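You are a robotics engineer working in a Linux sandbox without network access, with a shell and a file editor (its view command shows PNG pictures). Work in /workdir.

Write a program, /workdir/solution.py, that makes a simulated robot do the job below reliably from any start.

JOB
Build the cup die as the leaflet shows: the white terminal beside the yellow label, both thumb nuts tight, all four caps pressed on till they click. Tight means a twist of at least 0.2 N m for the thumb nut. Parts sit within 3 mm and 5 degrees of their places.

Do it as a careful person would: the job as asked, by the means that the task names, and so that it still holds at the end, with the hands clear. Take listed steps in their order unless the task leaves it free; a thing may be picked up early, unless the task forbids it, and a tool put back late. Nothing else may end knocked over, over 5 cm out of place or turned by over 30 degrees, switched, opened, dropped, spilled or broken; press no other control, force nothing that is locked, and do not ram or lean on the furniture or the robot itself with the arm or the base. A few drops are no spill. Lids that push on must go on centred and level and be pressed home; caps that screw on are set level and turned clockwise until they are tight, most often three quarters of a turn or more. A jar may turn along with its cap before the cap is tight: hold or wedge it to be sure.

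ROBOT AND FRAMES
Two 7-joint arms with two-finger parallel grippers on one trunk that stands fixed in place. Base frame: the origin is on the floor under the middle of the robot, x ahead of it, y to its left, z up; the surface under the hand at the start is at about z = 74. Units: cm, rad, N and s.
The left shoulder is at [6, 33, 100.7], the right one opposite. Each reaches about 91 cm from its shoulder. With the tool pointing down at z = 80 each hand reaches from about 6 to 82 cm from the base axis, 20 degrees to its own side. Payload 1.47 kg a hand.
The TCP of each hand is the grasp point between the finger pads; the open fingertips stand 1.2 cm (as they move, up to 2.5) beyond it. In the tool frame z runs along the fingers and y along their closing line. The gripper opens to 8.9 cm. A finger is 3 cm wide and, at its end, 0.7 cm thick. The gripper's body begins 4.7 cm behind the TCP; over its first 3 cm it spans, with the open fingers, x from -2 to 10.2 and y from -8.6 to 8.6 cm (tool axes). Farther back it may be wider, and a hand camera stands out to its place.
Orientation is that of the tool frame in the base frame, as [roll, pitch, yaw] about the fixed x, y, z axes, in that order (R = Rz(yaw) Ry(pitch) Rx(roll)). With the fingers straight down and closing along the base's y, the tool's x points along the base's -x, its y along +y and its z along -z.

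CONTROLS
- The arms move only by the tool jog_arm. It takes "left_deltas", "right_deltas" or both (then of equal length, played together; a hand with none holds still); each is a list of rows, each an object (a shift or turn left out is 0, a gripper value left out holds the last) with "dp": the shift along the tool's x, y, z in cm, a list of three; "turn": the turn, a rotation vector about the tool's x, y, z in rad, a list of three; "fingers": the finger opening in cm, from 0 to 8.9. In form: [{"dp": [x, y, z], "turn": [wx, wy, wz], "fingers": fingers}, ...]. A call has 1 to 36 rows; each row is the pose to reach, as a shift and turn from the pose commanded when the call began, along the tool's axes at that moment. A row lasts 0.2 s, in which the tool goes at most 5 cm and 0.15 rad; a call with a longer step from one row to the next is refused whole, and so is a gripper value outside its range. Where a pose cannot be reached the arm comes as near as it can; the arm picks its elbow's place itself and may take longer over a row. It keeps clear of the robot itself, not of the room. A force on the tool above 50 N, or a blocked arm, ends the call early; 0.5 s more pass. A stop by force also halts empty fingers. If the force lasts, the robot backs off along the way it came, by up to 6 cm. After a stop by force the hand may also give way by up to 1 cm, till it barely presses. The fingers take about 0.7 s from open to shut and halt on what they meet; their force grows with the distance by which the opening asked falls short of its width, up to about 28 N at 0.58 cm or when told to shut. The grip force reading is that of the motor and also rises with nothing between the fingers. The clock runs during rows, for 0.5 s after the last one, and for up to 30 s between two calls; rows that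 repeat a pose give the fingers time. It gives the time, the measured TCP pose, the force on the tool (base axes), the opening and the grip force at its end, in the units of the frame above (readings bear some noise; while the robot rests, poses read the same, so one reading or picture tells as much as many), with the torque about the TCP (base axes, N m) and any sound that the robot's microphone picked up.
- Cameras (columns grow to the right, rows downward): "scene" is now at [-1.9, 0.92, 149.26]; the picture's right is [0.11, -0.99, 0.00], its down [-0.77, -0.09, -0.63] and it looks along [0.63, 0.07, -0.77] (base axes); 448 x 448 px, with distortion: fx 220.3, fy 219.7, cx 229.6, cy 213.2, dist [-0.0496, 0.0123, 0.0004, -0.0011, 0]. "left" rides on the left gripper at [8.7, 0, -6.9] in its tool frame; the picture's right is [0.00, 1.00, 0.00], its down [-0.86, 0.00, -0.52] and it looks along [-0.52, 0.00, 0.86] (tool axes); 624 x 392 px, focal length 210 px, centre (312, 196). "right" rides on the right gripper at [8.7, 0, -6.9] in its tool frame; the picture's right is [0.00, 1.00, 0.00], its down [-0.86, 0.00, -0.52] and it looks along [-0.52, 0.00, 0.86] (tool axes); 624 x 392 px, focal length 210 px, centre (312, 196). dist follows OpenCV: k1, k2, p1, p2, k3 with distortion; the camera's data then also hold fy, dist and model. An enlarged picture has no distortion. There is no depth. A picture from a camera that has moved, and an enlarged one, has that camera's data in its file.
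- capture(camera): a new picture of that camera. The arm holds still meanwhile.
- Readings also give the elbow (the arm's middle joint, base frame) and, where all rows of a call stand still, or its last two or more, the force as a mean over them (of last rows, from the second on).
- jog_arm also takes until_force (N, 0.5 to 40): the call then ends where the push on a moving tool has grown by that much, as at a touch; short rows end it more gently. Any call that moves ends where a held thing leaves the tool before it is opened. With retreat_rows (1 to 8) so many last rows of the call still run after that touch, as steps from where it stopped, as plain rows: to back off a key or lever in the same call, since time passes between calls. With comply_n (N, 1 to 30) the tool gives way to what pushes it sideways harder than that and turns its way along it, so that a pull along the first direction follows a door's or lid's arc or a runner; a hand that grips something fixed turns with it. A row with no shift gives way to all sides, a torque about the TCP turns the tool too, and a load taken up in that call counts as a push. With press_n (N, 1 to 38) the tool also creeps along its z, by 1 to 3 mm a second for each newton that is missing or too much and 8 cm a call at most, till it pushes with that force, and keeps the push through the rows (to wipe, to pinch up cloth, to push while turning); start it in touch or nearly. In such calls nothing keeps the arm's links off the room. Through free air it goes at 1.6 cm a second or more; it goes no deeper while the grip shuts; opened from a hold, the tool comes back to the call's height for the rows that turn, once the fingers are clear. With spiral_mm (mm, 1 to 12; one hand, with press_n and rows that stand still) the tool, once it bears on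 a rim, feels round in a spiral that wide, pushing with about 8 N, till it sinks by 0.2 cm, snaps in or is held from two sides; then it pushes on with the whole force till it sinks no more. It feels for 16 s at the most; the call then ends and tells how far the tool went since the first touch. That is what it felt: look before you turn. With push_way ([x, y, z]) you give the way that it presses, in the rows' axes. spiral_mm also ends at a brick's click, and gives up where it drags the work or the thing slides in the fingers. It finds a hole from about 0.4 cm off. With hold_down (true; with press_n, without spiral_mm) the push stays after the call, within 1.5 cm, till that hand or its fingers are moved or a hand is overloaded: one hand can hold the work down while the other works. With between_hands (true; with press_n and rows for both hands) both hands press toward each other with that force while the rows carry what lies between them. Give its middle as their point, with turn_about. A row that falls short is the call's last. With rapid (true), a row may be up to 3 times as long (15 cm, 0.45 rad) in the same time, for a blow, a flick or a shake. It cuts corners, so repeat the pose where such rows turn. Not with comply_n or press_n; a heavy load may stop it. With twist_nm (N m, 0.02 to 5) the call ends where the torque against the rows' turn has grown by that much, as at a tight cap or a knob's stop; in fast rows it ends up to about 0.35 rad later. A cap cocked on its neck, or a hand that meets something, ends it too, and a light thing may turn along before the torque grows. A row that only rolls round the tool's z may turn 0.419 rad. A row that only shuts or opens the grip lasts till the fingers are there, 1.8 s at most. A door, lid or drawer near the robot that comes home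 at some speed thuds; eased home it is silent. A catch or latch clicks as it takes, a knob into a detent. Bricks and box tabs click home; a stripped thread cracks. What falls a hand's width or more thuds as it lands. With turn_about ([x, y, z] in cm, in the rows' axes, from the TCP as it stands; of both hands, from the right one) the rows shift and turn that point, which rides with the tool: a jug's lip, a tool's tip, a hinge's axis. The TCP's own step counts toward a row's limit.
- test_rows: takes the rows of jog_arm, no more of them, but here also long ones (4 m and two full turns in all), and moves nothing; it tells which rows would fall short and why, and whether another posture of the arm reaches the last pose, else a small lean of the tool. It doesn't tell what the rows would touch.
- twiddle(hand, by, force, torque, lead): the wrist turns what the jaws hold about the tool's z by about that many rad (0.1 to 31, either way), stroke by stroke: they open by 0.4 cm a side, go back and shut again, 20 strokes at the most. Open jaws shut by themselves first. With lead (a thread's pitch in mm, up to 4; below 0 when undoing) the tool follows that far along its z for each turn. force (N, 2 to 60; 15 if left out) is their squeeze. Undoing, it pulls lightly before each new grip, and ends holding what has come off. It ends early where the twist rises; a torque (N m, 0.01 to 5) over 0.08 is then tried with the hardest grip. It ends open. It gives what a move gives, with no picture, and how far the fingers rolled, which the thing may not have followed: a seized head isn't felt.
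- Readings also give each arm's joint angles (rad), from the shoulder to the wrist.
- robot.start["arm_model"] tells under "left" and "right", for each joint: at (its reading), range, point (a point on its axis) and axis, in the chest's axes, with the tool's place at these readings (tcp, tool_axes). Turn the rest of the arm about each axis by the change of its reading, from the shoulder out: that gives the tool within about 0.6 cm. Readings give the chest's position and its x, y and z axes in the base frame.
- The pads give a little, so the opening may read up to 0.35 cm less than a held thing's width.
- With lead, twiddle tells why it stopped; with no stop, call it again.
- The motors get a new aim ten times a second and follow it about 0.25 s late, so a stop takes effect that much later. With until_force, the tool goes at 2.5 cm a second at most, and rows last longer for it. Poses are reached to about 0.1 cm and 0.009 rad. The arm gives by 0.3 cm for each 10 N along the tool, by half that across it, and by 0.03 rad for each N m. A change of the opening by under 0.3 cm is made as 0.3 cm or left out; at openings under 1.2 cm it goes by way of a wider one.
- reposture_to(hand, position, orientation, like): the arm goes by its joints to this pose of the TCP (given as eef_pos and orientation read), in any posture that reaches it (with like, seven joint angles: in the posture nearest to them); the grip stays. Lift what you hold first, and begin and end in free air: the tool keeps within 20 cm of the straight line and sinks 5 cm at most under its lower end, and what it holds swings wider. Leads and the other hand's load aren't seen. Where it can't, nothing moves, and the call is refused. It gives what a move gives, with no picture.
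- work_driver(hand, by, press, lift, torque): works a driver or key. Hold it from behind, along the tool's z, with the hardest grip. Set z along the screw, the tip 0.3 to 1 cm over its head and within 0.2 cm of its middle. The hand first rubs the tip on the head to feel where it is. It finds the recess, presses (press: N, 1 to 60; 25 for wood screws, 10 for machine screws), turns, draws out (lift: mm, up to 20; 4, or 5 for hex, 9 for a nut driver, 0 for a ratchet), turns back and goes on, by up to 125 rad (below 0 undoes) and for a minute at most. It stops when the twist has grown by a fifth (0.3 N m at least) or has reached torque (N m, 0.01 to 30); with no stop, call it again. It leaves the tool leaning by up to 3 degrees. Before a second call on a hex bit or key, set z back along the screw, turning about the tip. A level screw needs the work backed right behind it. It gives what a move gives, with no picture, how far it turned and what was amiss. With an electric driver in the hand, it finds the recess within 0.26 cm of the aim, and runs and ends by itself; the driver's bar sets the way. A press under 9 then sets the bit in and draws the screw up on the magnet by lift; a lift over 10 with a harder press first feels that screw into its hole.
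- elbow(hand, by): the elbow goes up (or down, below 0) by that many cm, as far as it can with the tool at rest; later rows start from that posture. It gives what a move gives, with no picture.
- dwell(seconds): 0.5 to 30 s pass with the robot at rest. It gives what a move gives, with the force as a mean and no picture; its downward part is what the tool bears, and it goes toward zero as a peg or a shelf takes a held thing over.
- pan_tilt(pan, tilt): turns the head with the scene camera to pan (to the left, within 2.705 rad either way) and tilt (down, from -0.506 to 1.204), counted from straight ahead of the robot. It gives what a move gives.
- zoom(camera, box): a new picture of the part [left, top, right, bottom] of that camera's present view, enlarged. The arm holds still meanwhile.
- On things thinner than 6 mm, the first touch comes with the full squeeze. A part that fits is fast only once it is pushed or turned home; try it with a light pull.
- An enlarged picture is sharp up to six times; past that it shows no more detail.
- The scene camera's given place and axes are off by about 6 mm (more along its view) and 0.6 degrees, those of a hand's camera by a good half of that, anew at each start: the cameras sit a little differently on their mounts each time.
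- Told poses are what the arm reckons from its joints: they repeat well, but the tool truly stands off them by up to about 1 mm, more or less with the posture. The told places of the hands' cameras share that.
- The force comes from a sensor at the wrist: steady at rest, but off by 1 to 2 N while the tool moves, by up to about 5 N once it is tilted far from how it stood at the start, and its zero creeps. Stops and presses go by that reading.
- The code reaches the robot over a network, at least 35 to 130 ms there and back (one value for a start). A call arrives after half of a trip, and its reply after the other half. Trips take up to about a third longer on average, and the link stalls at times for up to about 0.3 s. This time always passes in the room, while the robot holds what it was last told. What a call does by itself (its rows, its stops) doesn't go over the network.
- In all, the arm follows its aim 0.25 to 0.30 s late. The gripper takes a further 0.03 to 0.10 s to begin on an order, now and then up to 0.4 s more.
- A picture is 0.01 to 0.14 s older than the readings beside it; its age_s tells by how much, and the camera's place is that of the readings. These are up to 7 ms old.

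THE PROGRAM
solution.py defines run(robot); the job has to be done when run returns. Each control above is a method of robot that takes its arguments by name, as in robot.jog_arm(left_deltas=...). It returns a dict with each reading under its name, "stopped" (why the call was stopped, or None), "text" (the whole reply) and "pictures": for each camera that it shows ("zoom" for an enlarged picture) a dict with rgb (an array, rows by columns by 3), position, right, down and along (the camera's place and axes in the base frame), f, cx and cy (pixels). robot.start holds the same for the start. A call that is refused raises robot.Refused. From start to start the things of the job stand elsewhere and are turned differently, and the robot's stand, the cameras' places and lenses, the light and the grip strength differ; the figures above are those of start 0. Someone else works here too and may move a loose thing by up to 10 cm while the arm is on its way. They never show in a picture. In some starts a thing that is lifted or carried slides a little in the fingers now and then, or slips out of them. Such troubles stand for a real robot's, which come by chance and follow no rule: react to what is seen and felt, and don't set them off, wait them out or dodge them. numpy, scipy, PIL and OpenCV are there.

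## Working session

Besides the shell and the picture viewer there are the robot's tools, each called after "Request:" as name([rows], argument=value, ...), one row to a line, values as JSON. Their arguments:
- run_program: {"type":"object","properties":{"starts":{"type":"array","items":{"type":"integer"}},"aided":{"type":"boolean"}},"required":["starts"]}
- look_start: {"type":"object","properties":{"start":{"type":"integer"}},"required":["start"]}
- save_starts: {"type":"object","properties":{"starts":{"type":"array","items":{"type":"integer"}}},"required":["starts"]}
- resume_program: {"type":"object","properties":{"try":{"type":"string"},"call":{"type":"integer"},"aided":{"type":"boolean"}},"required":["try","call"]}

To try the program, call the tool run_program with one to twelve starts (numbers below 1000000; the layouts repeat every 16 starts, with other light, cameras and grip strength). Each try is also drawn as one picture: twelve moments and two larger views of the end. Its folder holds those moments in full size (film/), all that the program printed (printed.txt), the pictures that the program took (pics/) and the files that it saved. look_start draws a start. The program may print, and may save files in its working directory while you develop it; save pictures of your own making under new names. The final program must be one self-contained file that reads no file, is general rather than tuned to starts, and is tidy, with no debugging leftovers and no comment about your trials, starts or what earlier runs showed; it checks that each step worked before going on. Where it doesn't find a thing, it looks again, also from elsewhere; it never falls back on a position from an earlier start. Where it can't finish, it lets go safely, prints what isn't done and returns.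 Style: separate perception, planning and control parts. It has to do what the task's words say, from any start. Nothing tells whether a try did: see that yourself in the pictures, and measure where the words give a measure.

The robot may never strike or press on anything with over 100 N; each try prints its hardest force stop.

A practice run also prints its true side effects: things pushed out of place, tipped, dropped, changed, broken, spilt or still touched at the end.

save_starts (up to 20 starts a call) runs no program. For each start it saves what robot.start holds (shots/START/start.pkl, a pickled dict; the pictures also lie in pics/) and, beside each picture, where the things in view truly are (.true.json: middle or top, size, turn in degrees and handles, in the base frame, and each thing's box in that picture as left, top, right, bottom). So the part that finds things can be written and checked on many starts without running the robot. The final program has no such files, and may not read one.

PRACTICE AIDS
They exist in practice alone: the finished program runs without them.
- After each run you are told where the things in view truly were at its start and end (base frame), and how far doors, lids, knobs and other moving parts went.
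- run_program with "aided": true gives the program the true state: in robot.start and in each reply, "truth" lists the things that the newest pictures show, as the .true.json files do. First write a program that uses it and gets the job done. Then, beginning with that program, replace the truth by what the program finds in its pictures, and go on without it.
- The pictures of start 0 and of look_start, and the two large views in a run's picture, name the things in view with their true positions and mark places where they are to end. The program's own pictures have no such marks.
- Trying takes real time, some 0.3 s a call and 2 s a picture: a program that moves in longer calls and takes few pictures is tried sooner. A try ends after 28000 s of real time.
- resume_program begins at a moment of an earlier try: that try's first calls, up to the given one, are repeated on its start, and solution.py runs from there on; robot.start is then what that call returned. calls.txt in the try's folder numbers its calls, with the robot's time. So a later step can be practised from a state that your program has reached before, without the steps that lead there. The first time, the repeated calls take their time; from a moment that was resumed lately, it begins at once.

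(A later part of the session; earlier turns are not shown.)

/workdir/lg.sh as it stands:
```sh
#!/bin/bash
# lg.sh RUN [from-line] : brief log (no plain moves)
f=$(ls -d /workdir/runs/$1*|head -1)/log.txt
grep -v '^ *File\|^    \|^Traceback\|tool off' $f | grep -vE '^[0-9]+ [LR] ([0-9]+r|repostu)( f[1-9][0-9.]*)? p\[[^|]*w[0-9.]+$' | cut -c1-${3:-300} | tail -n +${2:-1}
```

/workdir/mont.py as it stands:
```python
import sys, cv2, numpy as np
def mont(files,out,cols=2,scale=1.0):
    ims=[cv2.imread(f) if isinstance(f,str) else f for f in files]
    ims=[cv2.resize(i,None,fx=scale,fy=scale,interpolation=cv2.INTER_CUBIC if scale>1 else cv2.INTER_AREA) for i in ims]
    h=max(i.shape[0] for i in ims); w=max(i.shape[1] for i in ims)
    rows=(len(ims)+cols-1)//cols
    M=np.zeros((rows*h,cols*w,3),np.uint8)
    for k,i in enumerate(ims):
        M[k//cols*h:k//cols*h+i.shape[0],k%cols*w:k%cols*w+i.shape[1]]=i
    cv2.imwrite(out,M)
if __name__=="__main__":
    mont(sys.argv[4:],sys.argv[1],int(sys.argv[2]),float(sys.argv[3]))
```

```bash
cd /workdir && cat src/i_job.py
```

```text
class Arms:
    """Both arms. One of them works at a time, while the other waits at its own side."""

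    OPEN = 8.9

    def __init__(self, robot):
        self.world = World()
        self.hands = [Hand(robot, side) for side in ("left", "right")]

    def nearest_hand(self, point):
        """The hand that is over a point, else the one that gets there more easily."""
        def cost(hand):
            if not hand.parked and norm((origin(hand.tool) - point)[:2]) < 10:
                return 0
            return norm((hand.arm.shoulder - point)[:2]) + 10 * hand.parked

        return min(self.hands, key=cost)

    def park(self, hand):
        """Takes an empty hand up and out to its own side."""
        if hand.parked:
            return
        side, height = np.sign(hand.arm.shoulder[1]), self.world.table + 30
        if origin(hand.tool)[2] < height - 6:
            heading = lean_and_heading(hand.tool)[1]
            reach = origin(hand.tool) - hand.arm.shoulder
            spot = hand.arm.shoulder + reach * min(1, 55 / norm(reach[:2]))
            hand.move(plan_route(hand, self.world, tool_pose((*spot[:2], height - 4), heading), 9, 4.5))
        hand.reposture(tool_pose((30, 52 * side, height), -140 * DEG * side))
        hand.parked = True

    def travel(self, hand, goal, fingers=None, low=False):
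        """Takes a hand to a pose, with the other one out of its way. A load is carried low and slowly."""
        for other in self.hands:
            if other is not hand:
                self.park(other)
        clearance, stride = (1.7, 2.2) if hand.held or (low and not hand.parked) else (9, 4.5)
        hand.move(plan_route(hand, self.world, goal, clearance, stride), fingers)

    def look(self, hand, point, distance, span, heading=np.pi, tilt=20 * DEG):
        tool = plan_view(hand, self.world, point, distance, heading, tilt)
        if tool is None:
            raise Mishap("there is no place to look from")
        self.travel(hand, tool, None if hand.held else self.OPEN)
        return hand.picture(point, span)


class Scout(Arms):
    """Takes the cameras where they are needed, and keeps what is known of the table up to date."""

    TILES = [(39, 14, 15), (58, 14, 20), (76, 14, 38), (76, 40, 38), (58, 40, 20), (39, 40, 15)]    # x, |y|, tilt
    ROUND = [(-125, -5, 31), (-65, 30, 28), (0, 10, 32), (65, 35, 25), (125, -5, 31)]       # turn, tilt, distance

    def __init__(self, robot):
        super().__init__(robot)
        self.sweeps = 0

    def sweep(self):
        """Pictures of the whole table, each time from another side."""
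        heading, self.sweeps = np.pi + 0.7 * np.sin(2 * self.sweeps), self.sweeps + 1
        return [self.look(hand, np.array([x, y * np.sign(hand.arm.shoulder[1]), self.world.table + 1]),
                          38, 42, heading, tilt * DEG) for hand in self.hands for x, y, tilt in self.TILES]

    def look_round(self, hand, point, span):
        """Pictures of a place from all sides."""
        toward, side = np.arctan2(*(hand.arm.shoulder - point)[1::-1]), np.sign(hand.arm.shoulder[1])
        return [self.look(hand, point, distance + 0.3 * (span - 38), span, toward + side * turn * DEG, tilt * DEG)
                for turn, tilt, distance in self.ROUND]

    def calibrate_camera(self, hand):
        base = self.world.base
        views = self.look_round(hand, base.centre, 38)
        calibrate(hand.lens, base, views, 0.9)
        if calibrate(hand.lens, base, views, 0.15) < 0.6:
            raise Mishap("the pictures of the die base don't agree")

    def survey(self):
        """Finds the die base, calibrates both cameras on it, and finds the parts."""
        self.world = world = World()
        for hand in self.hands:
            hand.reset_lens(world.table)
        views = self.sweep()
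        for view in sorted(views, key=lambda view: norm(origin(view.frame)[:2] - (65, 0))):
            world.base = world.base or world.search(BASE, [view])
        if world.base is None:
            raise Mishap("the die base wasn't found")
        world.base.pose = pose(origin(world.base.pose), turn_of(world.base.pose)[2] * Z)
        for hand in reversed(self.hands):
            self.calibrate_camera(hand)
        if not world.search_furniture(views):
            raise Mishap("the tray or the leaflet wasn't found")
        for kind in world.missing():
            world.search(kind, views, tumbled=kind is SPRING)

    def take_stock(self, point):
        """Brings what is known up to date: around a point, and all over the table if a part is still missing."""
        world, point = self.world, np.r_[point[:2], self.world.table + 2]
        views = self.look_round(self.nearest_hand(point), point, 58)
        world.review(views)
        if not world.restock(views, point):
            views = self.sweep()
            world.review(views)
            world.restock(views)

    def sight_held(self, hand, view, guess):
        seen = self.world.sight_held(hand.held, view, guess) if hand.loaded else None
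        if seen is None:
            raise Mishap(f"the {hand.held.kind.name} isn't in the fingers as it was")
        return seen

    def check_hold(self, hand, view):
        """Follows how the held thing has slid in the fingers since the last picture; gives by how much."""
        seen = self.sight_held(hand, view, hand.seen)
        before, after = (apply(frame, hand.held.kind.shape.points) for frame in (hand.seen, seen))
        slide = norm(np.cross(after - before, unit(before - origin(CAMERA_MOUNT)))).max()
        if slide > 0.08:
            hand.hold, hand.seen = seen @ inverse(hand.seen) @ hand.hold, seen
            hand.held.pose = hand.tool @ hand.hold
        return slide

    def sight_part(self, step):
        """Looks for a step's part on the die, from where the hand is or else from the side; gives its pose or None."""
        world, shape = self.world, step.kind.shape
        middle, span = place(world.seat(step), shape.centre), 8 + 5 * shape.radius
        hand = self.nearest_hand(middle)
        for turn in (0, 1, -1):
            if not turn and norm((origin(hand.tool) - middle)[:2]) < 3 + shape.radius:
                top = origin(world.seat(step))[2] + max(step.depth, shape.high[2])
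                rise = top + 2 - place(hand.tool, fingertip(hand.width) * Z)[2]
                hand.shift(raised(hand.tool, max(rise, 0)))
                view = hand.picture(middle, span)
            else:
                view = self.look(hand, middle, 20 + shape.radius, span, np.pi + turn, 10 * DEG)
            world.sight_die([view], without=step.part)
            frame = world.sight_part(step, view)
            if frame is not None:
                return frame
        return None

    def inspect(self, step, slack):
        """Checks that a step's part is on the die, within `slack` of home; else takes note of where it is."""
        world, part = self.world, step.part
        frame = self.sight_part(step)
        gap = np.inf if frame is None else origin(frame)[2] - origin(world.seat(step))[2]
        if gap < slack:
            part.pose = raised(world.seat(step), gap * (gap > HOME))
            return frame
        step.part, part.loose = None, True
        if frame is None:
            world.things.remove(part)
        else:
            part.pose = frame
        raise Mishap("it isn't home")


class Job(Scout):
    """The whole job: a survey, then the leaflet's steps one by one, each of them checked."""

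    ATTEMPTS = 12

    def __init__(self, robot):
        super().__init__(robot)
        self.steps = leaflet()

    # ---- taking parts ----

    def approach(self, pick, thing):
        """Brings the open fingers just over a thing, looking at it on the way. Gives the pose at which they will
        grasp it, or None if it doesn't lie quite as it was thought to."""
        hand, kind, planned, grasp = pick.hand, thing.kind, thing.centre, inverse(thing.pose) @ pick.tool
        way = unit(Z - pick.tool[2, 1] * pick.tool[:3, 1])      # upward between the fingers
        top = np.max((apply(thing.pose, kind.shape.points) - place(pick.tool, fingertip(kind.width) * Z)) @ way)
        for height, opening in ((top + 4, self.OPEN), (top + 0.5, pick.opening)):
            above = pose(height * way) @ thing.pose @ grasp
            if opening == self.OPEN:
                self.travel(hand, above, opening)
            else:
                hand.move(straight(hand.tool, above, 1.5), opening)
            view = hand.picture(thing.centre, 4 + 3.5 * kind.shape.radius)
            merit = self.world.refine(thing, [view])
            if self.world.flip(thing, view, merit):
                return None
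            if merit < self.world.SURE:
                self.world.things.remove(thing)
                raise Mishap(f"the {kind.name} isn't where it was")
            if norm(thing.centre - planned) > 0.7:
                return None
        hand.shift(pose((top + 0.4) * way) @ thing.pose @ grasp)
        return thing.pose @ grasp

    def take(self, step):
        """Takes hold of a part for this step; gives the plan, or None if a new plan is needed."""
        kind, world, seat = step.kind, self.world, self.world.seat(step)
        if not world.loose(kind):
            raise Mishap(f"no {kind.name} was found")
        thing = min(world.loose(kind), key=lambda thing: norm(thing.centre - origin(seat)))
        pick = plan_pick(self.hands, world, thing, seat, step.depth + 2.5)
        if pick is None or len(world.misses) > 3:
            world.misses.clear()
            self.drag(thing)
            raise Mishap(f"the {kind.name} lay where it couldn't be grasped")
        world.misses.append(pick.tool)
        hand, tool = pick.hand, self.approach(pick, thing)
        if tool is None:
            world.misses.pop()
            return None
        if hand.feel(tool, 5, 0.5) > 0.4:
            raise Mishap(f"the fingers met something on their way down to the {kind.name}")
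        hand.grip(0)
        hand.held, hand.hold = thing, centred(inverse(hand.tool) @ thing.pose, kind)
        if not hand.loaded:
            hand.held = None
            hand.grip(min(max(hand.width, kind.width) + 1.4, self.OPEN))
            raise Mishap(f"the fingers didn't close on the {kind.name}")
        view = hand.picture_held()
        hand.hold = inverse(hand.tool) @ fit(thing, [view], UNMOVED, world.screens(thing), hand.tool[:3, :3])
        hand.seen = self.sight_held(hand, view, hand.hold)
        world.misses.clear()
        return pick

    def reach(self, thing, point, width, height):
        """Brings a hand that high over a point of a thing; gives the hand and its pose with the fingertips there."""
        hand, tool = plan_reach(self.hands, self.world.relief(thing), point, width)
        if hand is None:
            raise Mishap(f"the {thing.kind.name} is out of reach")
        self.travel(hand, raised(tool, height), low=not thing.loose)
        hand.grip(width and width + 1.2)
        return hand, tool

    def drag(self, thing):
        """Draws a part into the open, with the shut fingertips on top of it."""
        top, shift = plan_drag(self.world, thing)
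        hand, tool = self.reach(thing, top, 0, 2)
        hand.feel(raised(tool, -0.5), 3)
        hand.feel(pose(shift - 0.1 * Z) @ hand.tool, 15)

    def let_go(self, hand):
        thing = hand.held
        thing.pose, hand.held = hand.tool @ hand.hold, None
        hand.grip(thing.kind.width + 0.8)

    def set_down(self, hand, step):
        """Sets the held part down on a free place, from which it can be taken anew."""
        thing, goal = hand.held, plan_rest(self.hands, hand, self.world, self.world.seat(step))
        if goal is None:
            raise Mishap("there is no place to set the part down")
        self.travel(hand, raised(goal @ inverse(hand.hold), 2))
        room = headroom(self.world.relief(thing), hand.tool[None], probes(hand.width), 0.25)[0]
        hand.feel(raised(hand.tool, -min(room - 0.15, 3.5)), 4)
        if not hand.loaded:
            raise Mishap(f"the {thing.kind.name} has slipped")
        self.let_go(hand)
        thing.pose = self.world.settled(thing)
        thing.face_up()

    def fetch(self, step):
        """Gets a part into a hand, held so that it can go straight to its place."""
        for _ in range(5):
            pick = self.take(step)
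            if pick and pick.direct:
                return pick.hand
            if pick:
                self.set_down(pick.hand, step)
        raise Mishap(f"no good hold on the {step.kind.name}")

    # ---- putting parts in ----

    def line_up(self, hand, step):
        """Brings the held part just over its way in; gives the pose at which it will be home."""
        kind, world = step.kind, self.world
        for _ in range(3):
            goal, _ = plan_put(hand, world, world.seat(step) @ symmetries(kind), step.depth + 2.5)
            if goal is None:
                break
            turn = inverse(world.seat(step)) @ goal
            self.travel(hand, plan_hover(hand, step, goal))
            middle = place(hand.tool @ hand.hold, kind.shape.centre)
            view = hand.picture((middle + origin(goal) + step.depth * Z) / 2, 9 + 5 * kind.shape.radius)
            if self.check_hold(hand, view) > 0.6:
                continue
            if not world.sight_die([view]):
                raise Mishap("the die isn't where it was")
            goal = world.sight_seat(step, view) @ turn
            for _ in range(3):
                hand.shift(goal @ pose((step.depth + 0.4) * Z) @ inverse(hand.hold))
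                if self.check_hold(hand, hand.picture_held()) < 0.15:
                    return goal
        raise Mishap(f"the {kind.name} can't be lined up")

    def lower(self, hand, step, goal):
        """Lowers the part by feel, jiggling it past whatever it catches on; gives how far short it ends."""
        kind, idle, gap, stalls = step.kind, hand.wrench, np.inf, 0
        for _ in range(10):
            hand.feel(goal @ pose((step.rest - 0.35) * Z) @ inverse(hand.hold), 3, 0.2 if kind.round else 0.12)
            if not hand.loaded:
                raise Mishap(f"the {kind.name} has slipped")
            before, gap = gap, place(inverse(goal) @ hand.tool, origin(hand.hold))[2]
            print("gap %.2f" % gap, hand.wrench - idle)
            stalls = stalls + 1 if gap > before - 0.1 else 0
            engaged = kind.round and gap < step.depth - 0.35
            if gap < step.rest + 0.18 or stalls > 2:
                break
            if engaged and step.fit == "tight":
                hand.push(12, gap)
                break
            goal = moved(goal, origin(hand.tool), np.clip((hand.wrench - idle) * (0.05, 0.05, 0, 0, 0, 0.03), -0.1, 0.1))
            if stalls and engaged:
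                hand.push(4 + 6 * stalls, gap - step.rest)
            elif stalls < 2:
                hand.follow(jiggle(goal @ pose(gap * Z), 0.12 * (stalls + 1), kind) @ inverse(hand.hold))
            else:
                hand.spiral(10, 4)
        return gap

    def insert(self, hand, step):
        goal = self.line_up(hand, step)
        hand.clicked = False
        if self.lower(hand, step, goal) > step.slack:
            raise Mishap(f"the {step.kind.name} doesn't go in")
        step.part, step.clicked = hand.held, hand.clicked
        self.let_go(hand)

    def tighten(self, step, frame):
        """Screws a nut down till it has withstood the full twist twice running."""
        kind = step.kind
        hand, tool = self.reach(step.part, place(frame, kind.levels[0] * Z), kind.width, 1.8)
        if hand.feel(tool, 5) > 0.4:
            raise Mishap("the fingers met something on their way down to the nut")
        firm = []
        for _ in range(10):
            firm.append(hand.twiddle(6.3, torque=0.3) if any(firm) else hand.twiddle(15.7, lead=10 * PITCH, torque=0.3))
            if firm[-2:] == [True, True]:
                return
        raise Mishap("it doesn't get tight")

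    def press(self, step, frame):
        """Presses a part home with the shut fingertips: a cap till it clicks, a plug till it is down."""
        top = np.r_[origin(frame)[:2], origin(self.world.seat(step))[2] + step.kind.shape.high[2]]
        hand, tool = self.reach(step.part, top, 0, step.depth + 0.5)
        hand.clicked = False
        for force in (28, 46):
            hand.push(force, hand.feel(raised(tool, -0.5), 3, 0.2))
            gap = origin(hand.reckoned())[2] - origin(tool)[2]
            print("pressed", gap, hand.clicked)
            if hand.clicked or (step.fit == "tight" and gap < 0.15):
                step.clicked = hand.clicked
                return
        if step.fit == "snapped":
            raise Mishap("it didn't click")

    # ---- the job as a whole ----

    def unload(self, step):
        """After a mishap the hand comes up, and what it still holds is set down."""
        for hand in self.hands:
            if not hand.parked:
                hand.resync()
                hand.feel(raised(hand.tool, 1), 15, 0.5)
            if hand.loaded:
                self.set_down(hand, step)
            elif hand.held:
                part, hand.held = hand.held, None
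                part.pose = hand.tool @ hand.hold
                if norm(origin(inverse(self.world.seat(step)) @ part.pose)[:2]) < 1:
                    step.part, part.loose = part, False
                else:
                    self.world.things.remove(part)

    def recover(self, step):
        places = [origin(hand.tool) for hand in self.hands if not hand.parked] + [self.world.base.centre]
        self.unload(step)
        self.take_stock(places[0])

    def do(self, step):
        step.part = step.part or self.world.seated(step)
        if step.part is None:
            self.insert(self.fetch(step), step)
        step.part.loose = False
        frame = self.inspect(step, step.slack)
        if step.fit != "sliding" and not step.clicked:
            (self.tighten if step.fit == "screwed" else self.press)(step, frame)
            self.inspect(step, HOME)
        step.done = True

    def persist(self, name, action, remedy=None):
        """Tries an action again and again; gives whether it worked in the end."""
        for attempt in range(self.ATTEMPTS):
            try:
                if attempt and remedy:
                    remedy()
                action()
                return True
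            except Mishap as mishap:
                print(f"{name}: {mishap}")
        return False

    def clear(self):
        """Puts down whatever is still held, and takes both hands away."""
        for hand in self.hands:
            if hand.loaded:
                hand.feel(raised(hand.tool, self.world.table - origin(hand.tool)[2]), 4, 0.5)
                self.let_go(hand)
            hand.held = None
            self.park(hand)

    def build(self):
        if self.persist("survey", self.survey):
            for step in self.steps:
                if not self.persist(step.name, lambda: self.do(step), lambda: self.recover(step)):
                    self.persist("letting go", lambda: self.unload(step))
                    break
        self.persist("clearing", self.clear)
        missing = [step.name for step in self.steps if not step.done]
        print("Not done: " + ", ".join(missing) if missing else "The cup die is built.")


def run(robot):
    Job(robot).build()
```

```bash
cd /workdir && ls runs | tail -12; ./lg.sh 023_start27 1 220 | grep -n "===" | head -70
```

```text
020_start1
020_start13
020_start3
020_start6
021_start1
022_start1
023_start18
023_start20
023_start23
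023_start24
023_start26
023_start27
39:=== insulating plate (checkpoint 47, real 197s)
49:=== MISHAP insulating plate: chaos (checkpoint 57, real 229s)
56:=== insulating plate (checkpoint 69, real 280s)
74:=== heater plate (checkpoint 86, real 332s)
84:=== MISHAP heater plate: chaos (checkpoint 96, real 354s)
102:=== heater plate (checkpoint 133, real 474s)
125:=== left ejector plug (checkpoint 156, real 604s)
138:=== MISHAP left ejector plug: chaos (checkpoint 168, real 646s)
166:=== left ejector plug (checkpoint 204, real 791s)
173:=== MISHAP left ejector plug: the ejector plug lay where it couldn't be grasped (checkpoint 208, real 819s)
211:=== left ejector plug (checkpoint 246, real 989s)
239:=== right ejector plug (checkpoint 283, real 1158s)
240:=== MISHAP right ejector plug: no ejector plug was found (checkpoint 283, real 1158s)
266:=== right ejector plug (checkpoint 320, real 1291s)
279:=== MISHAP right ejector plug: chaos (checkpoint 330, real 1334s)
289:=== right ejector plug (checkpoint 341, real 1387s)
294:=== MISHAP right ejector plug: the ejector plug isn't where it was (checkpoint 345, real 1412s)
320:=== right ejector plug (checkpoint 382, real 1535s)
325:=== MISHAP right ejector plug: the ejector plug isn't where it was (checkpoint 387, real 1566s)
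358:=== right ejector plug (checkpoint 423, real 1714s)
369:=== MISHAP right ejector plug: the fingers didn't close on the ejector plug (checkpoint 431, real 1744s)
394:=== right ejector plug (checkpoint 468, real 1876s)
395:=== MISHAP right ejector plug: no ejector plug was found (checkpoint 468, real 1876s)
401:=== right ejector plug (checkpoint 479, real 1927s)
408:=== MISHAP right ejector plug: the ejector plug lay where it couldn't be grasped (checkpoint 483, real 1955s)
421:=== right ejector plug (checkpoint 495, real 1985s)
428:=== MISHAP right ejector plug: the ejector plug lay where it couldn't be grasped (checkpoint 499, real 2005s)
442:=== right ejector plug (checkpoint 511, real 2051s)
449:=== MISHAP right ejector plug: the ejector plug lay where it couldn't be grasped (checkpoint 515, real 2074s)
482:=== right ejector plug (checkpoint 553, real 2200s)
496:=== MISHAP right ejector plug: the fingers didn't close on the ejector plug (checkpoint 564, real 2242s)
501:=== MISHAP right ejector plug: the left hand didn't get to its goal (it fell short) (checkpoint 567, real 2246s)
506:=== MISHAP right ejector plug: the left hand didn't get to its goal (it fell short) (checkpoint 570, real 2249s)
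511:=== MISHAP clearing: the left hand didn't get to its goal (it fell short) (checkpoint 573, real 2251s)
515:=== MISHAP clearing: the left hand didn't get to its goal (it fell short) (checkpoint 575, real 2253s)
519:=== MISHAP clearing: the left hand didn't get to its goal (it fell short) (checkpoint 577, real 2255s)
523:=== MISHAP clearing: the left hand didn't get to its goal (it fell short) (checkpoint 579, real 2257s)
527:=== MISHAP clearing: the left hand didn't get to its goal (it fell short) (checkpoint 581, real 2258s)
531:=== MISHAP clearing: the left hand didn't get to its goal (it fell short) (checkpoint 583, real 2260s)
535:=== MISHAP clearing: the left hand didn't get to its goal (it fell short) (checkpoint 585, real 2261s)
538:=== end (checkpoint 586, real 2266s)
```

```bash
cd /workdir && ./lg.sh 023_start27 125 200 | head -385 | grep -v "locate\[\|refine .* merit 0.[5-9]" | cut -c1-170 | head -300
```

```text
=== left ejector plug (checkpoint 156, real 604s)
   plan_pick left cost 18.9 direct False p[46.01 -15.25 76.82] head -150 tilt 50 hold [0.38 0. 1.73] 10.1s
   refine ejector plug merit 1.00 at [47.46 -14.61 75.01] lean 0.1 err[0.06 -0.01 0.01]
   plan_pick left cost 0.1 direct True p[47.45 -14.61 77.86] head 135 tilt 0 hold [-0. -0. 3.85] 1.1s
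164 L 4r until_=5 p[47.41 -14.62 77.79] F[-0.6 0.3 0.9] w3.17
165 L 1r f0.0 p[47.38 -14.64 77.79] F[-0.3 0.3 1. ] w1.76
   held 0.98 d[-0.17 -0. 0.17] turn[0. -0.5 -0. ] err[-0.06 0.02 0.03]
   plan_put p[58.51 5.96 81.46] head 135 tilt -0 c0.0 0.1s
CHAOS drop left ejector plug row 9 of 24 at [42.18 -2.91 80.16]
168 L 1r f0.0 p[42.01 1.23 82.36] F[-0.1 -0.5 0.5] w0.00
=== MISHAP left ejector plug: chaos (checkpoint 168, real 646s)
PRINT left ejector plug: chaos
169 L 4r until_=15 p[42.1 1.26 83.4 ] F[-0.3 -0.1 0.6] w0.00
176 L 14r f8.9 p[32.73 -2.74 95.46] F[-0.3 -0.3 0.8] w8.89 j3=1.1
   review missing ['ejector plug'] 7s
   search ejector plug None 28.3s
195 R 10r f8.9 p[54.24 -11.75 103.51] F[1.2 -0.2 -0.4] w8.89 j3=1.3
197 R 8r f8.9 p[64.05 -7.07 100.35] F[2. -0.4 -0.7] w8.89 j3=0.9
199 R 13r f8.9 p[64.16 -33.07 100.31] F[2.1 -0.5 -0.7] w8.89 j3=0.9
   refine guide pillar merit 0.26 at [78.51 -19.34 80.57] lean 0.3 err[0.01 0.16 -0.13]
   refine punch cap merit 0.45 at [62.5 -21.46 76.02] lean 0.1
   refine guide pillar merit 0.20 at [78.51 -26.26 80.8 ] lean 0.9 err[0.01 0.24 0.1 ]
   review missing ['guide pillar', 'guide pillar', 'ejector plug'] 15s
   search guide pillar [78.46 -19.3 80.6 ] lean 1 err[-0.04 0.2 -0.1 ] 0.6s
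   search guide pillar [78.57 -26.24 80.43] lean 1 err[0.07 0.26 -0.27] 1.0s
   search ejector plug [44.36 -4.59 74.91] lean 90 err[-0.24 0.01 0.01] 7.9s
=== left ejector plug (checkpoint 204, real 791s)
   plan_pick None 0.2s
   plan_drag [44.36 -4.59 75.81] [2.83 -2.83 0. ]
205 R 20r p[44.57 -4.8 80.18] F[0. 0.2 -0.4] w8.89 j3=0.9
206 R 1r f0.0 p[44.94 -4.4 81.29] F[1.1 0.7 18.7] w0.79 j3=1.0
207 R 10r until_=3 p[44.92 -4.43 81.29] F[-1. -1.1 1.1] w0.79 j3=1.0 STOP 3: touch
208 R 15r until_=15 p[47.76 -7.16 81.29] F[-1. 1.5 2. ] w0.79 j3=0.9
=== MISHAP left ejector plug: the ejector plug lay where it couldn't be grasped (checkpoint 208, real 819s)
PRINT left ejector plug: the ejector plug lay where it couldn't be grasped
209 R 4r until_=15 p[47.79 -7.24 82.22] F[0.1 -0.1 -3.8] w0.79 j3=1.0
210 R 30r f8.9 p[40.52 -4.22 102.79] F[0.5 -0.1 -0.1] w8.84 j3=1.9 | heard: thud
211 R 3r f8.9 p[40.86 -4.18 102.78] F[0.4 -0.4 -0.4] w8.84 j3=1.9
213 R 14r f8.9 p[48.7 -15.86 99.41] F[0.3 -0.6 0.2] w8.84 j3=1.8
215 R 14r f8.9 p[48.2 -6.82 104.92] F[0.9 -0.5 -0.2] w8.84 j3=1.9
217 R 14r f8.9 p[39.4 -1.63 95.54] F[1.9 -0.4 -1. ] w8.84 j3=2.0
219 R 15r f8.9 p[47.24 -14.77 102.82] F[0.3 -0.1 -0.3] w8.84 j3=2.0
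   refine cup punch merit 0.08 at [46.88 -2.03 77.56] lean 0.0
   refine ejector plug merit 0.00 at [44.88 -4.21 74.91] lean 90.0
   review missing ['cup punch', 'ejector plug'] 10s
   search cup punch [47.45 -3.42 75.77] lean 96 err[-0.05 0.08 -0.03] 22.7s
   search ejector plug None 28.2s
228 L 13r f8.9 p[62.45 42.76 100.18] F[-0.5 0.1 0.5] w8.89 j3=1.6
230 L 7r f8.9 p[53.74 40.96 103.42] F[-0.5 -0.1 0.9] w8.89 j3=2.2
232 L 10r f8.9 p[37.18 40.41 103.64] F[-0.1 0.1 0.9] w8.89 j3=2.5
237 R 10r f8.9 p[53.75 -13.17 103.59] F[1. -1. -0.7] w8.84 j3=0.9
239 R 7r f8.9 p[62.46 -11.32 100.32] F[2.3 -1.2 -0.8] w8.84 j3=0.9
241 R 13r f8.9 p[64.62 -37.82 101.42] F[1.9 -1. -0.8] w8.84 j3=0.9
   refine punch cap merit 0.49 at [62.49 -21.44 76.02] lean 0.0
   refine guide pillar merit 0.24 at [78.46 -19.32 80.58] lean 0.4 err[-0.04 0.18 -0.12]
   refine guide pillar merit 0.25 at [78.45 -26.28 80.45] lean 0.4 err[-0.05 0.22 -0.25]
   review missing ['guide pillar', 'guide pillar', 'ejector plug'] 14s
   search guide pillar [78.45 -19.32 80.57] lean 0 err[-0.05 0.18 -0.13] 0.6s
   search guide pillar [78.44 -26.27 80.76] lean 1 err[-0.06 0.23 0.06] 0.8s
   search ejector plug None 7.9s
=== left ejector plug (checkpoint 246, real 989s)
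   plan_pick right cost 0.1 direct True p[54.28 -22. 79.06] head -120 tilt 0 hold [0. 0. 3.85] 1.1s
247 R 17r f8.9 p[54.37 -22.22 83.64] F[-0.4 -0.3 -1.1] w8.84 j3=0.9
249 R 5r f3.2 p[54.5 -21.84 80.23] F[-0.3 -0.3 -1.2] w3.19 j3=0.8
251 R 3r p[54.51 -21.93 80.22] F[-0.3 -0.4 -1.1] w3.19 j3=0.8
252 R 4r until_=5 p[54.52 -21.85 79.09] F[-0.2 -0.3 -1.3] w3.19
253 R 1r f0.0 p[54.49 -21.87 79.17] F[-0.3 -0.3 -1. ] w1.76
   held 0.89 d[-0.25 0.01 0.32] turn[-0.1 -0.7 0. ] err[-0.04 0.27 0.12]
   plan_put p[58.48 5.87 81.44] head -136 tilt 0 c0.0 0.1s
   held 0.96 d[-0.04 0.01 0.03] turn[-0.1 -0.7 -0. ] err[0.04 0.24 0.14]
   held 0.94 d[0.01 0. -0.03] turn[-0.2 -0.7 -0. ] err[0.06 0.26 0.07]
259 R 11r until_=3 p[58.61 5.94 82.39] F[-0.6 0. -0.9] w1.76 STOP 6: touch
PRINT gap 0.90 [-0.5 0.2 0.4 0. -0.07 -0.01]
261 R 7r until_=3 p[58.54 5.94 82.17] F[0.2 0.7 -0.2] w1.76 STOP 5: touch
PRINT gap 0.68 [0.3 0.9 1.1 0.06 -0.04 -0.02]
   part [0.05 -0.1 0.28]
272 R 1r f0.0 p[58.53 5.89 83.84] F[-0.3 -0.1 -0.9] w0.00
273 R 13r until_=3 p[58.51 5.93 82.32] F[-0.2 0. -0.4] w0.00 STOP 10: touch
PRINT pressed -0.057346287926520745 False
   part [-0.01 -0.06 0.16]
=== right ejector plug (checkpoint 283, real 1158s)
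=== MISHAP right ejector plug: no ejector plug was found (checkpoint 283, real 1158s)
PRINT right ejector plug: no ejector plug was found
284 R 4r until_=15 p[58.34 5.91 85.06] F[-0.3 0.1 -1. ] w0.00
285 R 23r f8.9 p[51.05 8.41 102.82] F[0.2 -0.3 -1.1] w8.89 j3=1.1
287 R 14r f8.9 p[60.06 -2.71 99.39] F[-0.1 -0.5 -0.6] w8.89 j3=1.2
   review missing ['ejector plug'] 8s
   search ejector plug None 21.3s
296 L 18r f8.9 p[37.69 12.84 103.6 ] F[-0.5 -0.3 1.2] w8.89 j3=0.8
298 L 10r f8.9 p[54.72 11.11 103.5 ] F[0.2 0. 1.2] w8.89 j3=1.3
300 L 8r f8.9 p[65.26 5.21 100.14] F[-0.9 -0.5 0.9] w8.89 j3=0.9
302 L 12r f8.9 p[65.49 31.14 100.2 ] F[-0.5 -0.6 1. ] w8.89 j3=0.9
   refine cup punch merit 0.40 at [47.36 -3.26 75.77] lean 96.0 err[-0.14 0.04 0.07]
   refine guide pillar merit 0.29 at [78.51 -19.3 80.54] lean 0.4 err[0.01 0.2 -0.16]
   refine guide pillar merit 0.28 at [78.48 -26.28 80.74] lean 0.3 err[-0.02 0.22 0.04]
   review missing ['guide pillar', 'guide pillar', 'ejector plug'] 16s
   search guide pillar [78.47 -19.31 80.55] lean 1 err[-0.03 0.19 -0.15] 0.7s
   search guide pillar [78.48 -26.28 80.69] lean 0 err[-0.02 0.22 -0.01] 0.8s
   search ejector plug [43.1 -46.88 74.91] lean 90 err[0.1 0.02 0.01] 7.1s
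=== right ejector plug (checkpoint 320, real 1291s)
   plan_pick right cost 7.6 direct False p[44.63 -46.92 76.92] head 179 tilt -10 hold [-2.13 -0. 2.43] 0.6s
326 R 5r until_=5 p[44.64 -46.94 76.95] F[-1.1 0.2 -1.4] w3.19
327 R 1r f0.0 p[44.65 -46.95 76.97] F[-0.8 0.1 -0.8] w1.80
   held 0.94 d[-0.17 -0.01 0.19] turn[0. 1.1 0.1] err[0.08 0.06 -0.05]
   plan_put p[39.16 -8.64 77.14] head 120 tilt 65 c6.5 1.4s
   plan_put p[41.25 -12.79 77.31] head 120 tilt 60 c6.2 1.4s
   plan_put p[39.08 -8.49 77.16] head 120 tilt 70 c11.0 1.2s
CHAOS drop right ejector plug row 25 of 28 at [41.95 -14.49 77.04]
330 R 1r f0.0 p[41.36 -12.75 79.3 ] F[0.6 -0.1 -2.8] w0.00
=== MISHAP right ejector plug: chaos (checkpoint 330, real 1334s)
PRINT right ejector plug: chaos
331 R 4r until_=15 p[41.35 -12.78 80.33] F[0.7 0.1 -3. ] w0.00
338 R 14r f8.9 p[33.1 -7.02 95.62] F[1.3 -0.4 -1.7] w8.89 j3=1.0
   refine draw ring merit 0.42 at [70.15 -1.09 75.71] lean 0.1 err[-0.35 0.41 0.01]
   review missing ['ejector plug'] 7s
   search ejector plug [40.13 -13.59 75.01] lean 0 err[-0.07 0.11 0.11] 22.9s
=== right ejector plug (checkpoint 341, real 1387s)
   plan_pick right cost 0.2 direct True p[40.13 -13.59 77.86] head -158 tilt -0 hold [0. -0. 3.85] 1.2s
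   refine ejector plug merit 0.34 at [40.45 -13.24 75.01] lean 180.0 err[0.25 0.46 0.11]
   refine ejector plug merit 0.41 at [40.52 -13.19 75.01] lean 0.0 err[0.32 0.51 0.11]
=== MISHAP right ejector plug: the ejector plug isn't where it was (checkpoint 345, real 1412s)
PRINT right ejector plug: the ejector plug isn't where it was
346 R 4r until_=15 p[40.53 -13.24 80.05] F[-0.3 -0.3 -1.3] w3.17
353 R 14r f8.9 p[32.27 -7.36 95.54] F[1.4 -0.7 -1.7] w8.84 j3=1.2
   refine draw ring merit 0.39 at [70.04 -1.16 75.71] lean 0.0 err[-0.46 0.34 0.01]
   review missing ['ejector plug'] 6s
   search ejector plug None 22.0s
373 R 10r f8.9 p[53.97 -12.44 103.55] F[1.1 -0.6 -1.5] w8.84 j3=1.1
375 R 8r f8.9 p[63.15 -8.89 100.26] F[2.1 -1. -1.7] w8.84 j3=1.0
377 R 13r f8.9 p[63.12 -34.93 100.41] F[2. -0.9 -1.6] w8.84 j3=0.8
   refine punch cap merit 0.44 at [62.5 -21.41 76.02] lean 0.0
   refine cup punch merit 0.48 at [47.27 -3.15 75.77] lean 95.9 err[-0.23 0.15 0.07]
   refine guide pillar merit 0.24 at [78.53 -19.33 80.56] lean 0.5 err[0.03 0.17 -0.14]
   review missing ['guide pillar', 'ejector plug'] 14s
   search guide pillar [78.48 -19.29 80.6 ] lean 1 err[-0.02 0.21 -0.1 ] 0.7s
   search ejector plug [40. -13.64 75.01] lean 180 err[-0.2 0.06 0.11] 8.1s
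=== right ejector plug (checkpoint 382, real 1535s)
   plan_pick left cost 19.0 direct False p[39.22 -12.28 76.83] head 120 tilt 50 hold [0.38 0. 1.73] 6.8s
   refine ejector plug merit 0.40 at [40.16 -13.81 75.01] lean 180.0 err[-0.04 -0.11 0.11]
=== MISHAP right ejector plug: the ejector plug isn't where it was (checkpoint 387, real 1566s)
PRINT right ejector plug: the ejector plug isn't where it was
388 L 4r until_=15 p[39.32 -12.39 79.08] F[-0.5 0. 1.3] w3.19
393 L 14r f8.9 p[39.6 -12.94 104.71] F[-0.2 0.1 1.5] w8.84 j3=-0.8
395 L 14r f8.9 p[29.46 -14.39 95.49] F[-0.4 -0.6 1.1] w8.84 j3=-1.3
397 L 14r f8.9 p[41.8 -5.22 102.74] F[0. -0.1 0.9] w8.84 j3=-1.2
   refine pillar cap merit 0.27 at [62.53 -32.81 76.02] lean 0.0
   review missing ['pillar cap', 'ejector plug'] 6s
   search pillar cap None 13.9s
   search ejector plug None 20.2s
401 L 10r f8.9 p[53.95 15.61 103.4 ] F[-0.4 -0.3 1.5] w8.84 j3=-1.2
403 L 8r f8.9 p[65.28 18.29 101.29] F[-0.5 -0.2 1.6] w8.84 j3=-1.6
405 L 13r f8.9 p[63.13 45.12 100.26] F[-0.6 -0.2 1.5] w8.84 j3=-1.5
407 L 8r f8.9 p[54.02 41.66 103.44] F[0.1 0. 1. ] w8.84 j3=-1.2
414 R 10r f8.9 p[53.94 -12.53 103.5 ] F[1.1 -0.6 -1.1] w8.84 j3=1.1
416 R 8r f8.9 p[63.19 -8.99 100.26] F[2. -0.9 -1.3] w8.84 j3=0.9
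   refine punch cap merit 0.41 at [62.53 -21.47 76.02] lean 0.0
   refine cup punch merit 0.48 at [47.26 -3.22 75.77] lean 96.0 err[-0.24 0.08 0.07]
   refine guide pillar merit 0.25 at [78.49 -19.31 80.6 ] lean 0.5 err[-0.01 0.19 -0.1 ]
   review missing ['guide pillar', 'pillar cap', 'ejector plug'] 12s
   search guide pillar [78.48 -19.3 80.6 ] lean 1 err[-0.02 0.2 -0.1 ] 0.6s
   search pillar cap [62.34 -32.84 76.02] lean 0 4.4s
   search ejector plug [39.93 -13.59 75.01] lean 0 err[-0.27 0.11 0.11] 6.4s
=== right ejector plug (checkpoint 423, real 1714s)
   plan_pick right cost 0.2 direct True p[39.94 -13.59 77.86] head 150 tilt -0 hold [0. -0. 3.85] 1.1s
424 R 13r f8.9 p[39.91 -13.53 82.64] F[-0.1 -0.3 -1.3] w8.84 j3=1.3
426 R 5r f3.2 p[40.35 -13.69 79.05] F[0. -0.2 -1.2] w3.17 j3=1.1
   refine ejector plug merit 0.45 at [40.35 -13.61 75.01] lean 0.0 err[0.15 0.09 0.11]
428 R 3r p[40.36 -13.69 78.94] F[0.1 -0.2 -1.1] w3.17 j3=1.1
429 R 4r until_=5 p[40.42 -13.69 77.97] F[0. -0.3 -1.4] w3.17 j3=1.1
430 R 1r f0.0 p[40.52 -13.58 78.18] F[-0.9 0.2 6.7] w0.00 j3=1.1
431 R 1r f3.2 p[40.51 -13.59 78.2 ] F[-0.2 -0.2 -1.3] w3.19 j3=1.1
=== MISHAP right ejector plug: the fingers didn't close on the ejector plug (checkpoint 431, real 1744s)
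PRINT right ejector plug: the fingers didn't close on the ejector plug
432 R 4r until_=15 p[40.4 -13.76 78.89] F[0.1 -0.3 -1.4] w3.19 j3=1.1
439 R 14r f8.9 p[32.19 -7.81 95.58] F[1.6 -0.6 -2. ] w8.84 j3=1.2
441 R 15r f8.9 p[39.64 -21.24 102.88] F[0.1 -0.1 -1.5] w8.84 j3=0.8
   refine draw ring merit 0.43 at [70.06 -1.19 75.71] lean 0.0 err[-0.44 0.31 0.01]
   refine punch cap merit 0.49 at [65.6 -15.79 76.02] lean 0.0 err[-0.1 0.41 0.02]
   refine ejector plug merit 0.29 at [40.78 -12.31 75.01] lean 0.0 err[-0.22 0.09 0.11]
   review missing ['ejector plug'] 6s
   search ejector plug None 20.5s
446 L 10r f8.9 p[54.71 11.1 103.43] F[-0.5 -0.5 1.1] w8.84 j3=1.3
448 L 8r f8.9 p[65.29 5.11 100.21] F[-0.5 -0.1 0.8] w8.84 j3=0.9
450 L 13r f8.9 p[65.33 31.2 100.1 ] F[-0.7 -0.7 0.7] w8.84 j3=0.9
452 L 8r f8.9 p[54.77 37.17 103.46] F[-0.3 -0.2 1. ] w8.84 j3=0.8
   refine cup punch merit 0.45 at [47.5 -2.98 75.77] lean 96.0 err[-0. 0.32 0.07]
   refine guide pillar merit 0.26 at [78.42 -26.25 80.71] lean 0.8 err[-0.08 0.25 0.01]
   refine guide pillar merit 0.34 at [78.46 -19.3 80.57] lean 0.5 err[-0.04 0.2 -0.13]
   review missing ['guide pillar', 'ejector plug'] 14s
   search guide pillar [78.43 -26.25 80.74] lean 1 err[-0.07 0.25 0.04] 0.7s
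   search ejector plug None 8.8s
=== right ejector plug (checkpoint 468, real 1876s)
=== MISHAP right ejector plug: no ejector plug was found (checkpoint 468, real 1876s)
PRINT right ejector plug: no ejector plug was found
469 R 4r until_=15 p[37.55 -41.1 104.81] F[1. -0.4 -1.1] w8.84
476 R 14r f8.9 p[35.74 -31.19 95.56] F[0. 0.5 -2.5] w8.84 j3=1.1
   review missing ['ejector plug'] 2s
   search ejector plug [54.62 -33.18 76.08] lean 87 17.6s
=== right ejector plug (checkpoint 479, real 1927s)
   plan_pick None 0.2s
   plan_drag [54.62 -33.18 76.99] [2.83 -2.83 0. ]
480 R 14r p[54.6 -33.24 81.48] F[0. 0.3 -1. ] w8.84 j3=2.2
481 R 1r f0.0 p[54.59 -33.24 81.49] F[-0.1 0.3 -1. ] w0.00 j3=2.2
482 R 10r until_=3 p[54.64 -33.22 79.23] F[-2.1 0.1 4.4] w0.00 j3=2.2 STOP 10: touch
483 R 15r until_=15 p[57.44 -36.02 79.08] F[0.1 0.1 -1.1] w0.00 j3=2.2
=== MISHAP right ejector plug: the ejector plug lay where it couldn't be grasped (checkpoint 483, real 1955s)
PRINT right ejector plug: the ejector plug lay where it couldn't be grasped
484 R 4r until_=15 p[57.41 -36.09 80.09] F[0.2 0.2 -1.3] w0.00 j3=2.2
485 R 20r p[55.6 -32.99 88.54] F[0.3 0.5 -1. ] w0.00 j3=2.3
486 R 20r f8.9 p[53.54 -29.59 102.86] F[0.3 0.3 -1. ] w8.89 j3=2.4
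488 R 14r f8.9 p[53.35 -43.74 99.43] F[1.5 -0.5 -0.3] w8.89 j3=2.1
490 R 14r f8.9 p[58.07 -36.03 104.86] F[0.8 -0.1 -1.1] w8.89 j3=2.1
492 R 14r f8.9 p[53.81 -26.56 95.59] F[0.4 0.4 -2.2] w8.89 j3=2.2
494 R 15r f8.9 p[52.69 -41.93 102.82] F[0.3 0.2 -1.1] w8.89 j3=2.0
   refine ejector plug merit 0.41 at [54.25 -33.57 75.95] lean 87.1
   review missing [] 7s
=== right ejector plug (checkpoint 495, real 1985s)
   plan_pick None 0.2s
   plan_drag [54.25 -33.57 76.87] [-0. -4. 0.]
496 R 12r p[54.21 -33.76 81.28] F[-0.3 0.2 -1. ] w8.89 j3=2.3
497 R 1r f0.0 p[54.2 -33.76 81.28] F[-0.2 0.1 -1.1] w0.00 j3=2.3
498 R 10r until_=3 p[54.25 -33.72 79.24] F[-0.5 0. -1. ] w0.00 j3=2.3 STOP 10: touch
499 R 15r until_=15 p[54.29 -37.73 79.17] F[-0.3 0.3 -1.1] w0.00 j3=2.3
=== MISHAP right ejector plug: the ejector plug lay where it couldn't be grasped (checkpoint 499, real 2005s)
PRINT right ejector plug: the ejector plug lay where it couldn't be grasped
500 R 4r until_=15 p[54.28 -37.73 80.16] F[-0.2 0. -1.3] w0.00 j3=2.3
501 R 21r p[52.49 -34.61 88.29] F[0.2 0. -1.3] w0.00 j3=2.3
502 R 20r f8.9 p[50.67 -31.13 102.76] F[0. 0.2 -1.4] w8.89 j3=2.4
504 R 14r f8.9 p[49.85 -45.2 99.44] F[1.2 -0.7 -0.3] w8.89 j3=2.1
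506 R 14r f8.9 p[54.86 -37.69 104.89] F[0.7 0. -1. ] w8.89 j3=2.4
508 R 14r f8.9 p[50.93 -28.08 95.54] F[0.2 0.6 -2.1] w8.89 j3=2.5
510 R 15r f8.9 p[49.32 -43.45 102.91] F[0.2 0.1 -1.1] w8.89 j3=2.3
   refine thumb nut merit 0.07 at [54.46 -33.64 76.06] lean 0.2
   review missing ['thumb nut'] 6s
   search thumb nut [54.73 -34.45 76.07] lean 0 16.6s
=== right ejector plug (checkpoint 511, real 2051s)
   plan_pick None 0.2s
   plan_drag [54.25 -33.57 76.87] [-2.83 2.83 0. ]
512 R 12r p[54.22 -33.69 81.32] F[0. 0.2 -1.3] w8.89 j3=2.4
513 R 1r f0.0 p[54.22 -33.69 81.3 ] F[-0.1 0.2 -1.5] w0.00 j3=2.4
514 R 10r until_=3 p[54.3 -33.72 80.24] F[0. 0. -0.8] w0.00 j3=2.4 STOP 7: touch
515 R 15r until_=15 p[51.46 -30.89 80.08] F[-0.1 0.1 -1.2] w0.00 j3=2.4
=== MISHAP right ejector plug: the ejector plug lay where it couldn't be grasped (checkpoint 515, real 2074s)
PRINT right ejector plug: the ejector plug lay where it couldn't be grasped
516 R 4r until_=15 p[51.42 -30.89 81.13] F[-0.1 0.3 -1.2] w0.00 j3=2.4
517 R 21r p[49.16 -27.95 86.64] F[0.1 0.4 -1.8] w0.00 j3=2.2
518 R 20r f8.9 p[46.94 -24.82 102.86] F[0. 0.1 -1.3] w8.89 j3=2.3
520 R 14r f8.9 p[48.04 -39.02 99.29] F[0.6 -0.5 -0.5] w8.89 j3=2.0
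522 R 14r f8.9 p[52.01 -30.75 104.83] F[0.5 0. -1.3] w8.89 j3=2.5
524 R 14r f8.9 p[46.84 -21.91 95.58] F[0.7 0.3 -2.2] w8.89 j3=2.6
526 R 15r f8.9 p[47.42 -37.28 102.8 ] F[0. 0. -1.2] w8.89 j3=2.3
   refine cup punch merit 0.48 at [47.18 -3.33 75.77] lean 96.0 err[-0.32 -0.03 0.07]
   refine ejector plug merit 0.29 at [54.43 -34.34 75.91] lean 86.4
   refine thumb nut merit 0.45 at [54.74 -34.4 76.01] lean 0.0
   review missing ['ejector plug'] 11s
   search ejector plug None 14.9s
535 L 13r f8.9 p[62.32 42.76 100.04] F[0.2 -0.4 1. ] w8.84 j3=1.7
537 L 7r f8.9 p[53.81 41.05 103.51] F[0.2 0.2 1. ] w8.84 j3=2.2
539 L 10r f8.9 p[37.12 40.37 103.71] F[0.4 0. 0.9] w8.84 j3=2.6
544 R 10r f8.9 p[53.71 -13.15 103.57] F[1. -0.5 -1.6] w8.89 j3=0.9
546 R 7r f8.9 p[62.4 -11.22 100.24] F[2.1 -0.8 -1.6] w8.89 j3=0.9
548 R 13r f8.9 p[64.52 -37.7 101.51] F[1.9 -0.6 -1.7] w8.89 j3=0.9
   refine cup punch merit 0.49 at [47.55 -3.11 75.77] lean 96.0 err[0.05 0.19 0.07]
   refine guide pillar merit 0.21 at [78.5 -19.33 80.57] lean 0.4 err[-0. 0.17 -0.13]
   refine thumb nut merit 0.47 at [54.72 -34.86 76.01] lean 0.0
   review missing ['guide pillar', 'ejector plug'] 12s
   search guide pillar [78.45 -19.3 80.59] lean 1 err[-0.05 0.2 -0.11] 0.6s
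   search ejector plug [41.28 -12.48 75.01] lean 180 err[0.28 -0.08 0.11] 7.2s
=== right ejector plug (checkpoint 553, real 2200s)
   plan_pick left cost 19.0 direct False p[40.17 -11.37 76.83] head 135 tilt 50 hold [0.38 0. 1.73] 6.0s
555 L 24r f8.9 p[40.33 -11.36 81.63] F[0.2 0.1 1.3] w8.84 j3=-0.9
   plan_pick left cost 0.1 direct True p[40.9 -12.41 77.86] head 135 tilt -0 hold [0. -0. 3.85] 1.2s
557 L 14r f8.9 p[40.9 -12.28 82.44] F[0.3 0.2 0.7] w8.84 j3=1.1
559 L 5r f3.2 p[41.1 -12.44 79.01] F[0. 0.2 1.2] w3.23 j3=1.1
   refine ejector plug merit 0.44 at [40.93 -12.53 75.01] lean 0.0 err[-0.07 -0.13 0.11]
561 L 3r p[41.05 -12.55 78.8 ] F[0.2 0.2 1.1] w3.23 j3=1.1
562 L 4r until_=5 p[41.02 -12.57 77.73] F[0.1 0.2 0.9] w3.23 j3=1.1
563 L 1r f0.0 p[41.1 -12.63 78.24] F[0.8 -0.1 9.1] w0.00 j3=1.1
564 L 1r f3.2 p[41.1 -12.62 78.26] F[0.3 0.2 0.8] w3.19 j3=1.1
=== MISHAP right ejector plug: the fingers didn't close on the ejector plug (checkpoint 564, real 2242s)
PRINT right ejector plug: the fingers didn't close on the ejector plug
565 L 4r until_=15 p[41.02 -12.56 78.73] F[0.2 0.3 1. ] w3.19 j3=1.0
566 L 26r f8.9 p[40.97 -12.38 81.97] F[0.2 0.4 1.2] w3.19 j3=1.5 | left hand out of reach, approached as far as the arm can: row 3 (row 3: joint 6 at its end (1 is at the
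567 L 20r f8.9 p[39.07 -12.43 86.69] F[0.4 0.2 0.9] w3.19 j3=1.5 | left hand out of reach, approached as far as the arm can: row 5 (row 5: joint 6, 7 at its end (1 is at 
=== MISHAP right ejector plug: the left hand didn't get to its goal (it fell short) (checkpoint 567, real 2246s)
PRINT right ejector plug: the left hand didn't get to its goal (it fell short)
568 L 4r until_=15 p[39. -12.35 87.73] F[0.7 0. 1.1] w3.19 j3=1.5
569 L 18r f8.9 p[38.99 -12.36 87.72] F[0. 0.6 1.2] w3.19 j3=1.5 | left hand out of reach, approached as far as the arm can: row 2 (row 2: joint 6, 7 at its end (1 is at t
570 L 16r f8.9 p[38.7 -12.24 87.9 ] F[0.4 -0.1 0.9] w3.19 j3=1.5 | left hand out of reach, approached as far as the arm can: row 1 (row 1: joint 6, 7 at its end (1 is at 
=== MISHAP right ejector plug: the left hand didn't get to its goal (it fell short) (checkpoint 570, real 2249s)
PRINT right ejector plug: the left hand didn't get to its goal (it fell short)
571 L 4r until_=15 p[38.59 -12.13 88.9 ] F[0.3 0.3 0.8] w3.19 j3=1.5
572 L 10r p[38.6 -12.14 89. ] F[-0.2 0.3 1. ] w3.19 j3=1.5 | left hand out of reach, approached as far as the arm can: row 1 (row 1: joint 6, 7 at its end (1 is at the sh
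```

```bash
cd /workdir && R=runs/023_start27; ls $R/o | tr '\n' ' ' | cut -c1-1500; python mont.py v/m.png 4 0.6 $R/o/333.jpg $R/o/335.jpg $R/o/337.jpg $R/o/339.jpg $R/o/343.jpg $R/o/345.jpg $R/o/425.jpg $R/o/427.jpg $R/o/556.jpg $R/o/558.jpg $R/o/560.jpg $R/o/555.jpg 2>&1 | tail -3
```

```text
003.jpg 003.pkl 005.jpg 005.pkl 007.jpg 007.pkl 009.jpg 009.pkl 011.jpg 011.pkl 013.jpg 013.pkl 016.jpg 016.pkl 018.jpg 018.pkl 020.jpg 020.pkl 022.jpg 022.pkl 024.jpg 024.pkl 026.jpg 026.pkl 028.jpg 028.pkl 030.jpg 030.pkl 032.jpg 032.pkl 034.jpg 034.pkl 036.jpg 036.pkl 039.jpg 039.pkl 041.jpg 041.pkl 043.jpg 043.pkl 045.jpg 045.pkl 047.jpg 047.pkl 049.jpg 049.pkl 051.jpg 051.pkl 055.jpg 055.pkl 061.jpg 061.pkl 063.jpg 063.pkl 065.jpg 065.pkl 067.jpg 067.pkl 069.jpg 069.pkl 071.jpg 071.pkl 073.jpg 073.pkl 077.jpg 077.pkl 079.jpg 079.pkl 081.jpg 081.pkl 086.jpg 086.pkl 088.jpg 088.pkl 090.jpg 090.pkl 094.jpg 094.pkl 100.jpg 100.pkl 102.jpg 102.pkl 104.jpg 104.pkl 106.jpg 106.pkl 108.jpg 108.pkl 110.jpg 110.pkl 112.jpg 112.pkl 114.jpg 114.pkl 116.jpg 116.pkl 118.jpg 118.pkl 120.jpg 120.pkl 123.jpg 123.pkl 125.jpg 125.pkl 127.jpg 127.pkl 129.jpg 129.pkl 131.jpg 131.pkl 133.jpg 133.pkl 136.jpg 136.pkl 138.jpg 138.pkl 142.jpg 142.pkl 144.jpg 144.pkl 146.jpg 146.pkl 156.jpg 156.pkl 158.jpg 158.pkl 160.jpg 160.pkl 162.jpg 162.pkl 166.jpg 166.pkl 171.jpg 171.pkl 173.jpg 173.pkl 175.jpg 175.pkl 177.jpg 177.pkl 179.jpg 179.pkl 181.jpg 181.pkl 183.jpg 183.pkl 185.jpg 185.pkl 187.jpg 187.pkl 189.jpg 189.pkl 191.jpg 191.pkl 194.jpg 194.pkl 196.jpg 196.pkl 198.jpg 198.pkl 200.jpg 200.pkl 202.jpg 202.pkl 204.jpg 204.pkl 212.jpg 212.pkl 214.jpg 214.pkl 216.jpg 216.pkl 218.jpg 218.pkl 220.jpg 220.pkl 223.jpg 223.pkl 225.jpg 225.pkl 227.jpg 227.pkl 229.jpg 229.pkl 231.jpg 231.pkl 233.jpg 233.
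         ~~~~~~~~~~^^^^^^^^^^^^^^^^^^^^^^^^^^^^^^^^^^^^^^^^^^^^^^^^^^^^^^^^^^^^^^^^^^^^^^^^^^^^^^^^^^^^^^^
cv2.error: OpenCV(4.12.0) /io/opencv/modules/imgproc/src/resize.cpp:4208: error: (-215:Assertion failed) !ssize.empty() in function 'resize'
```

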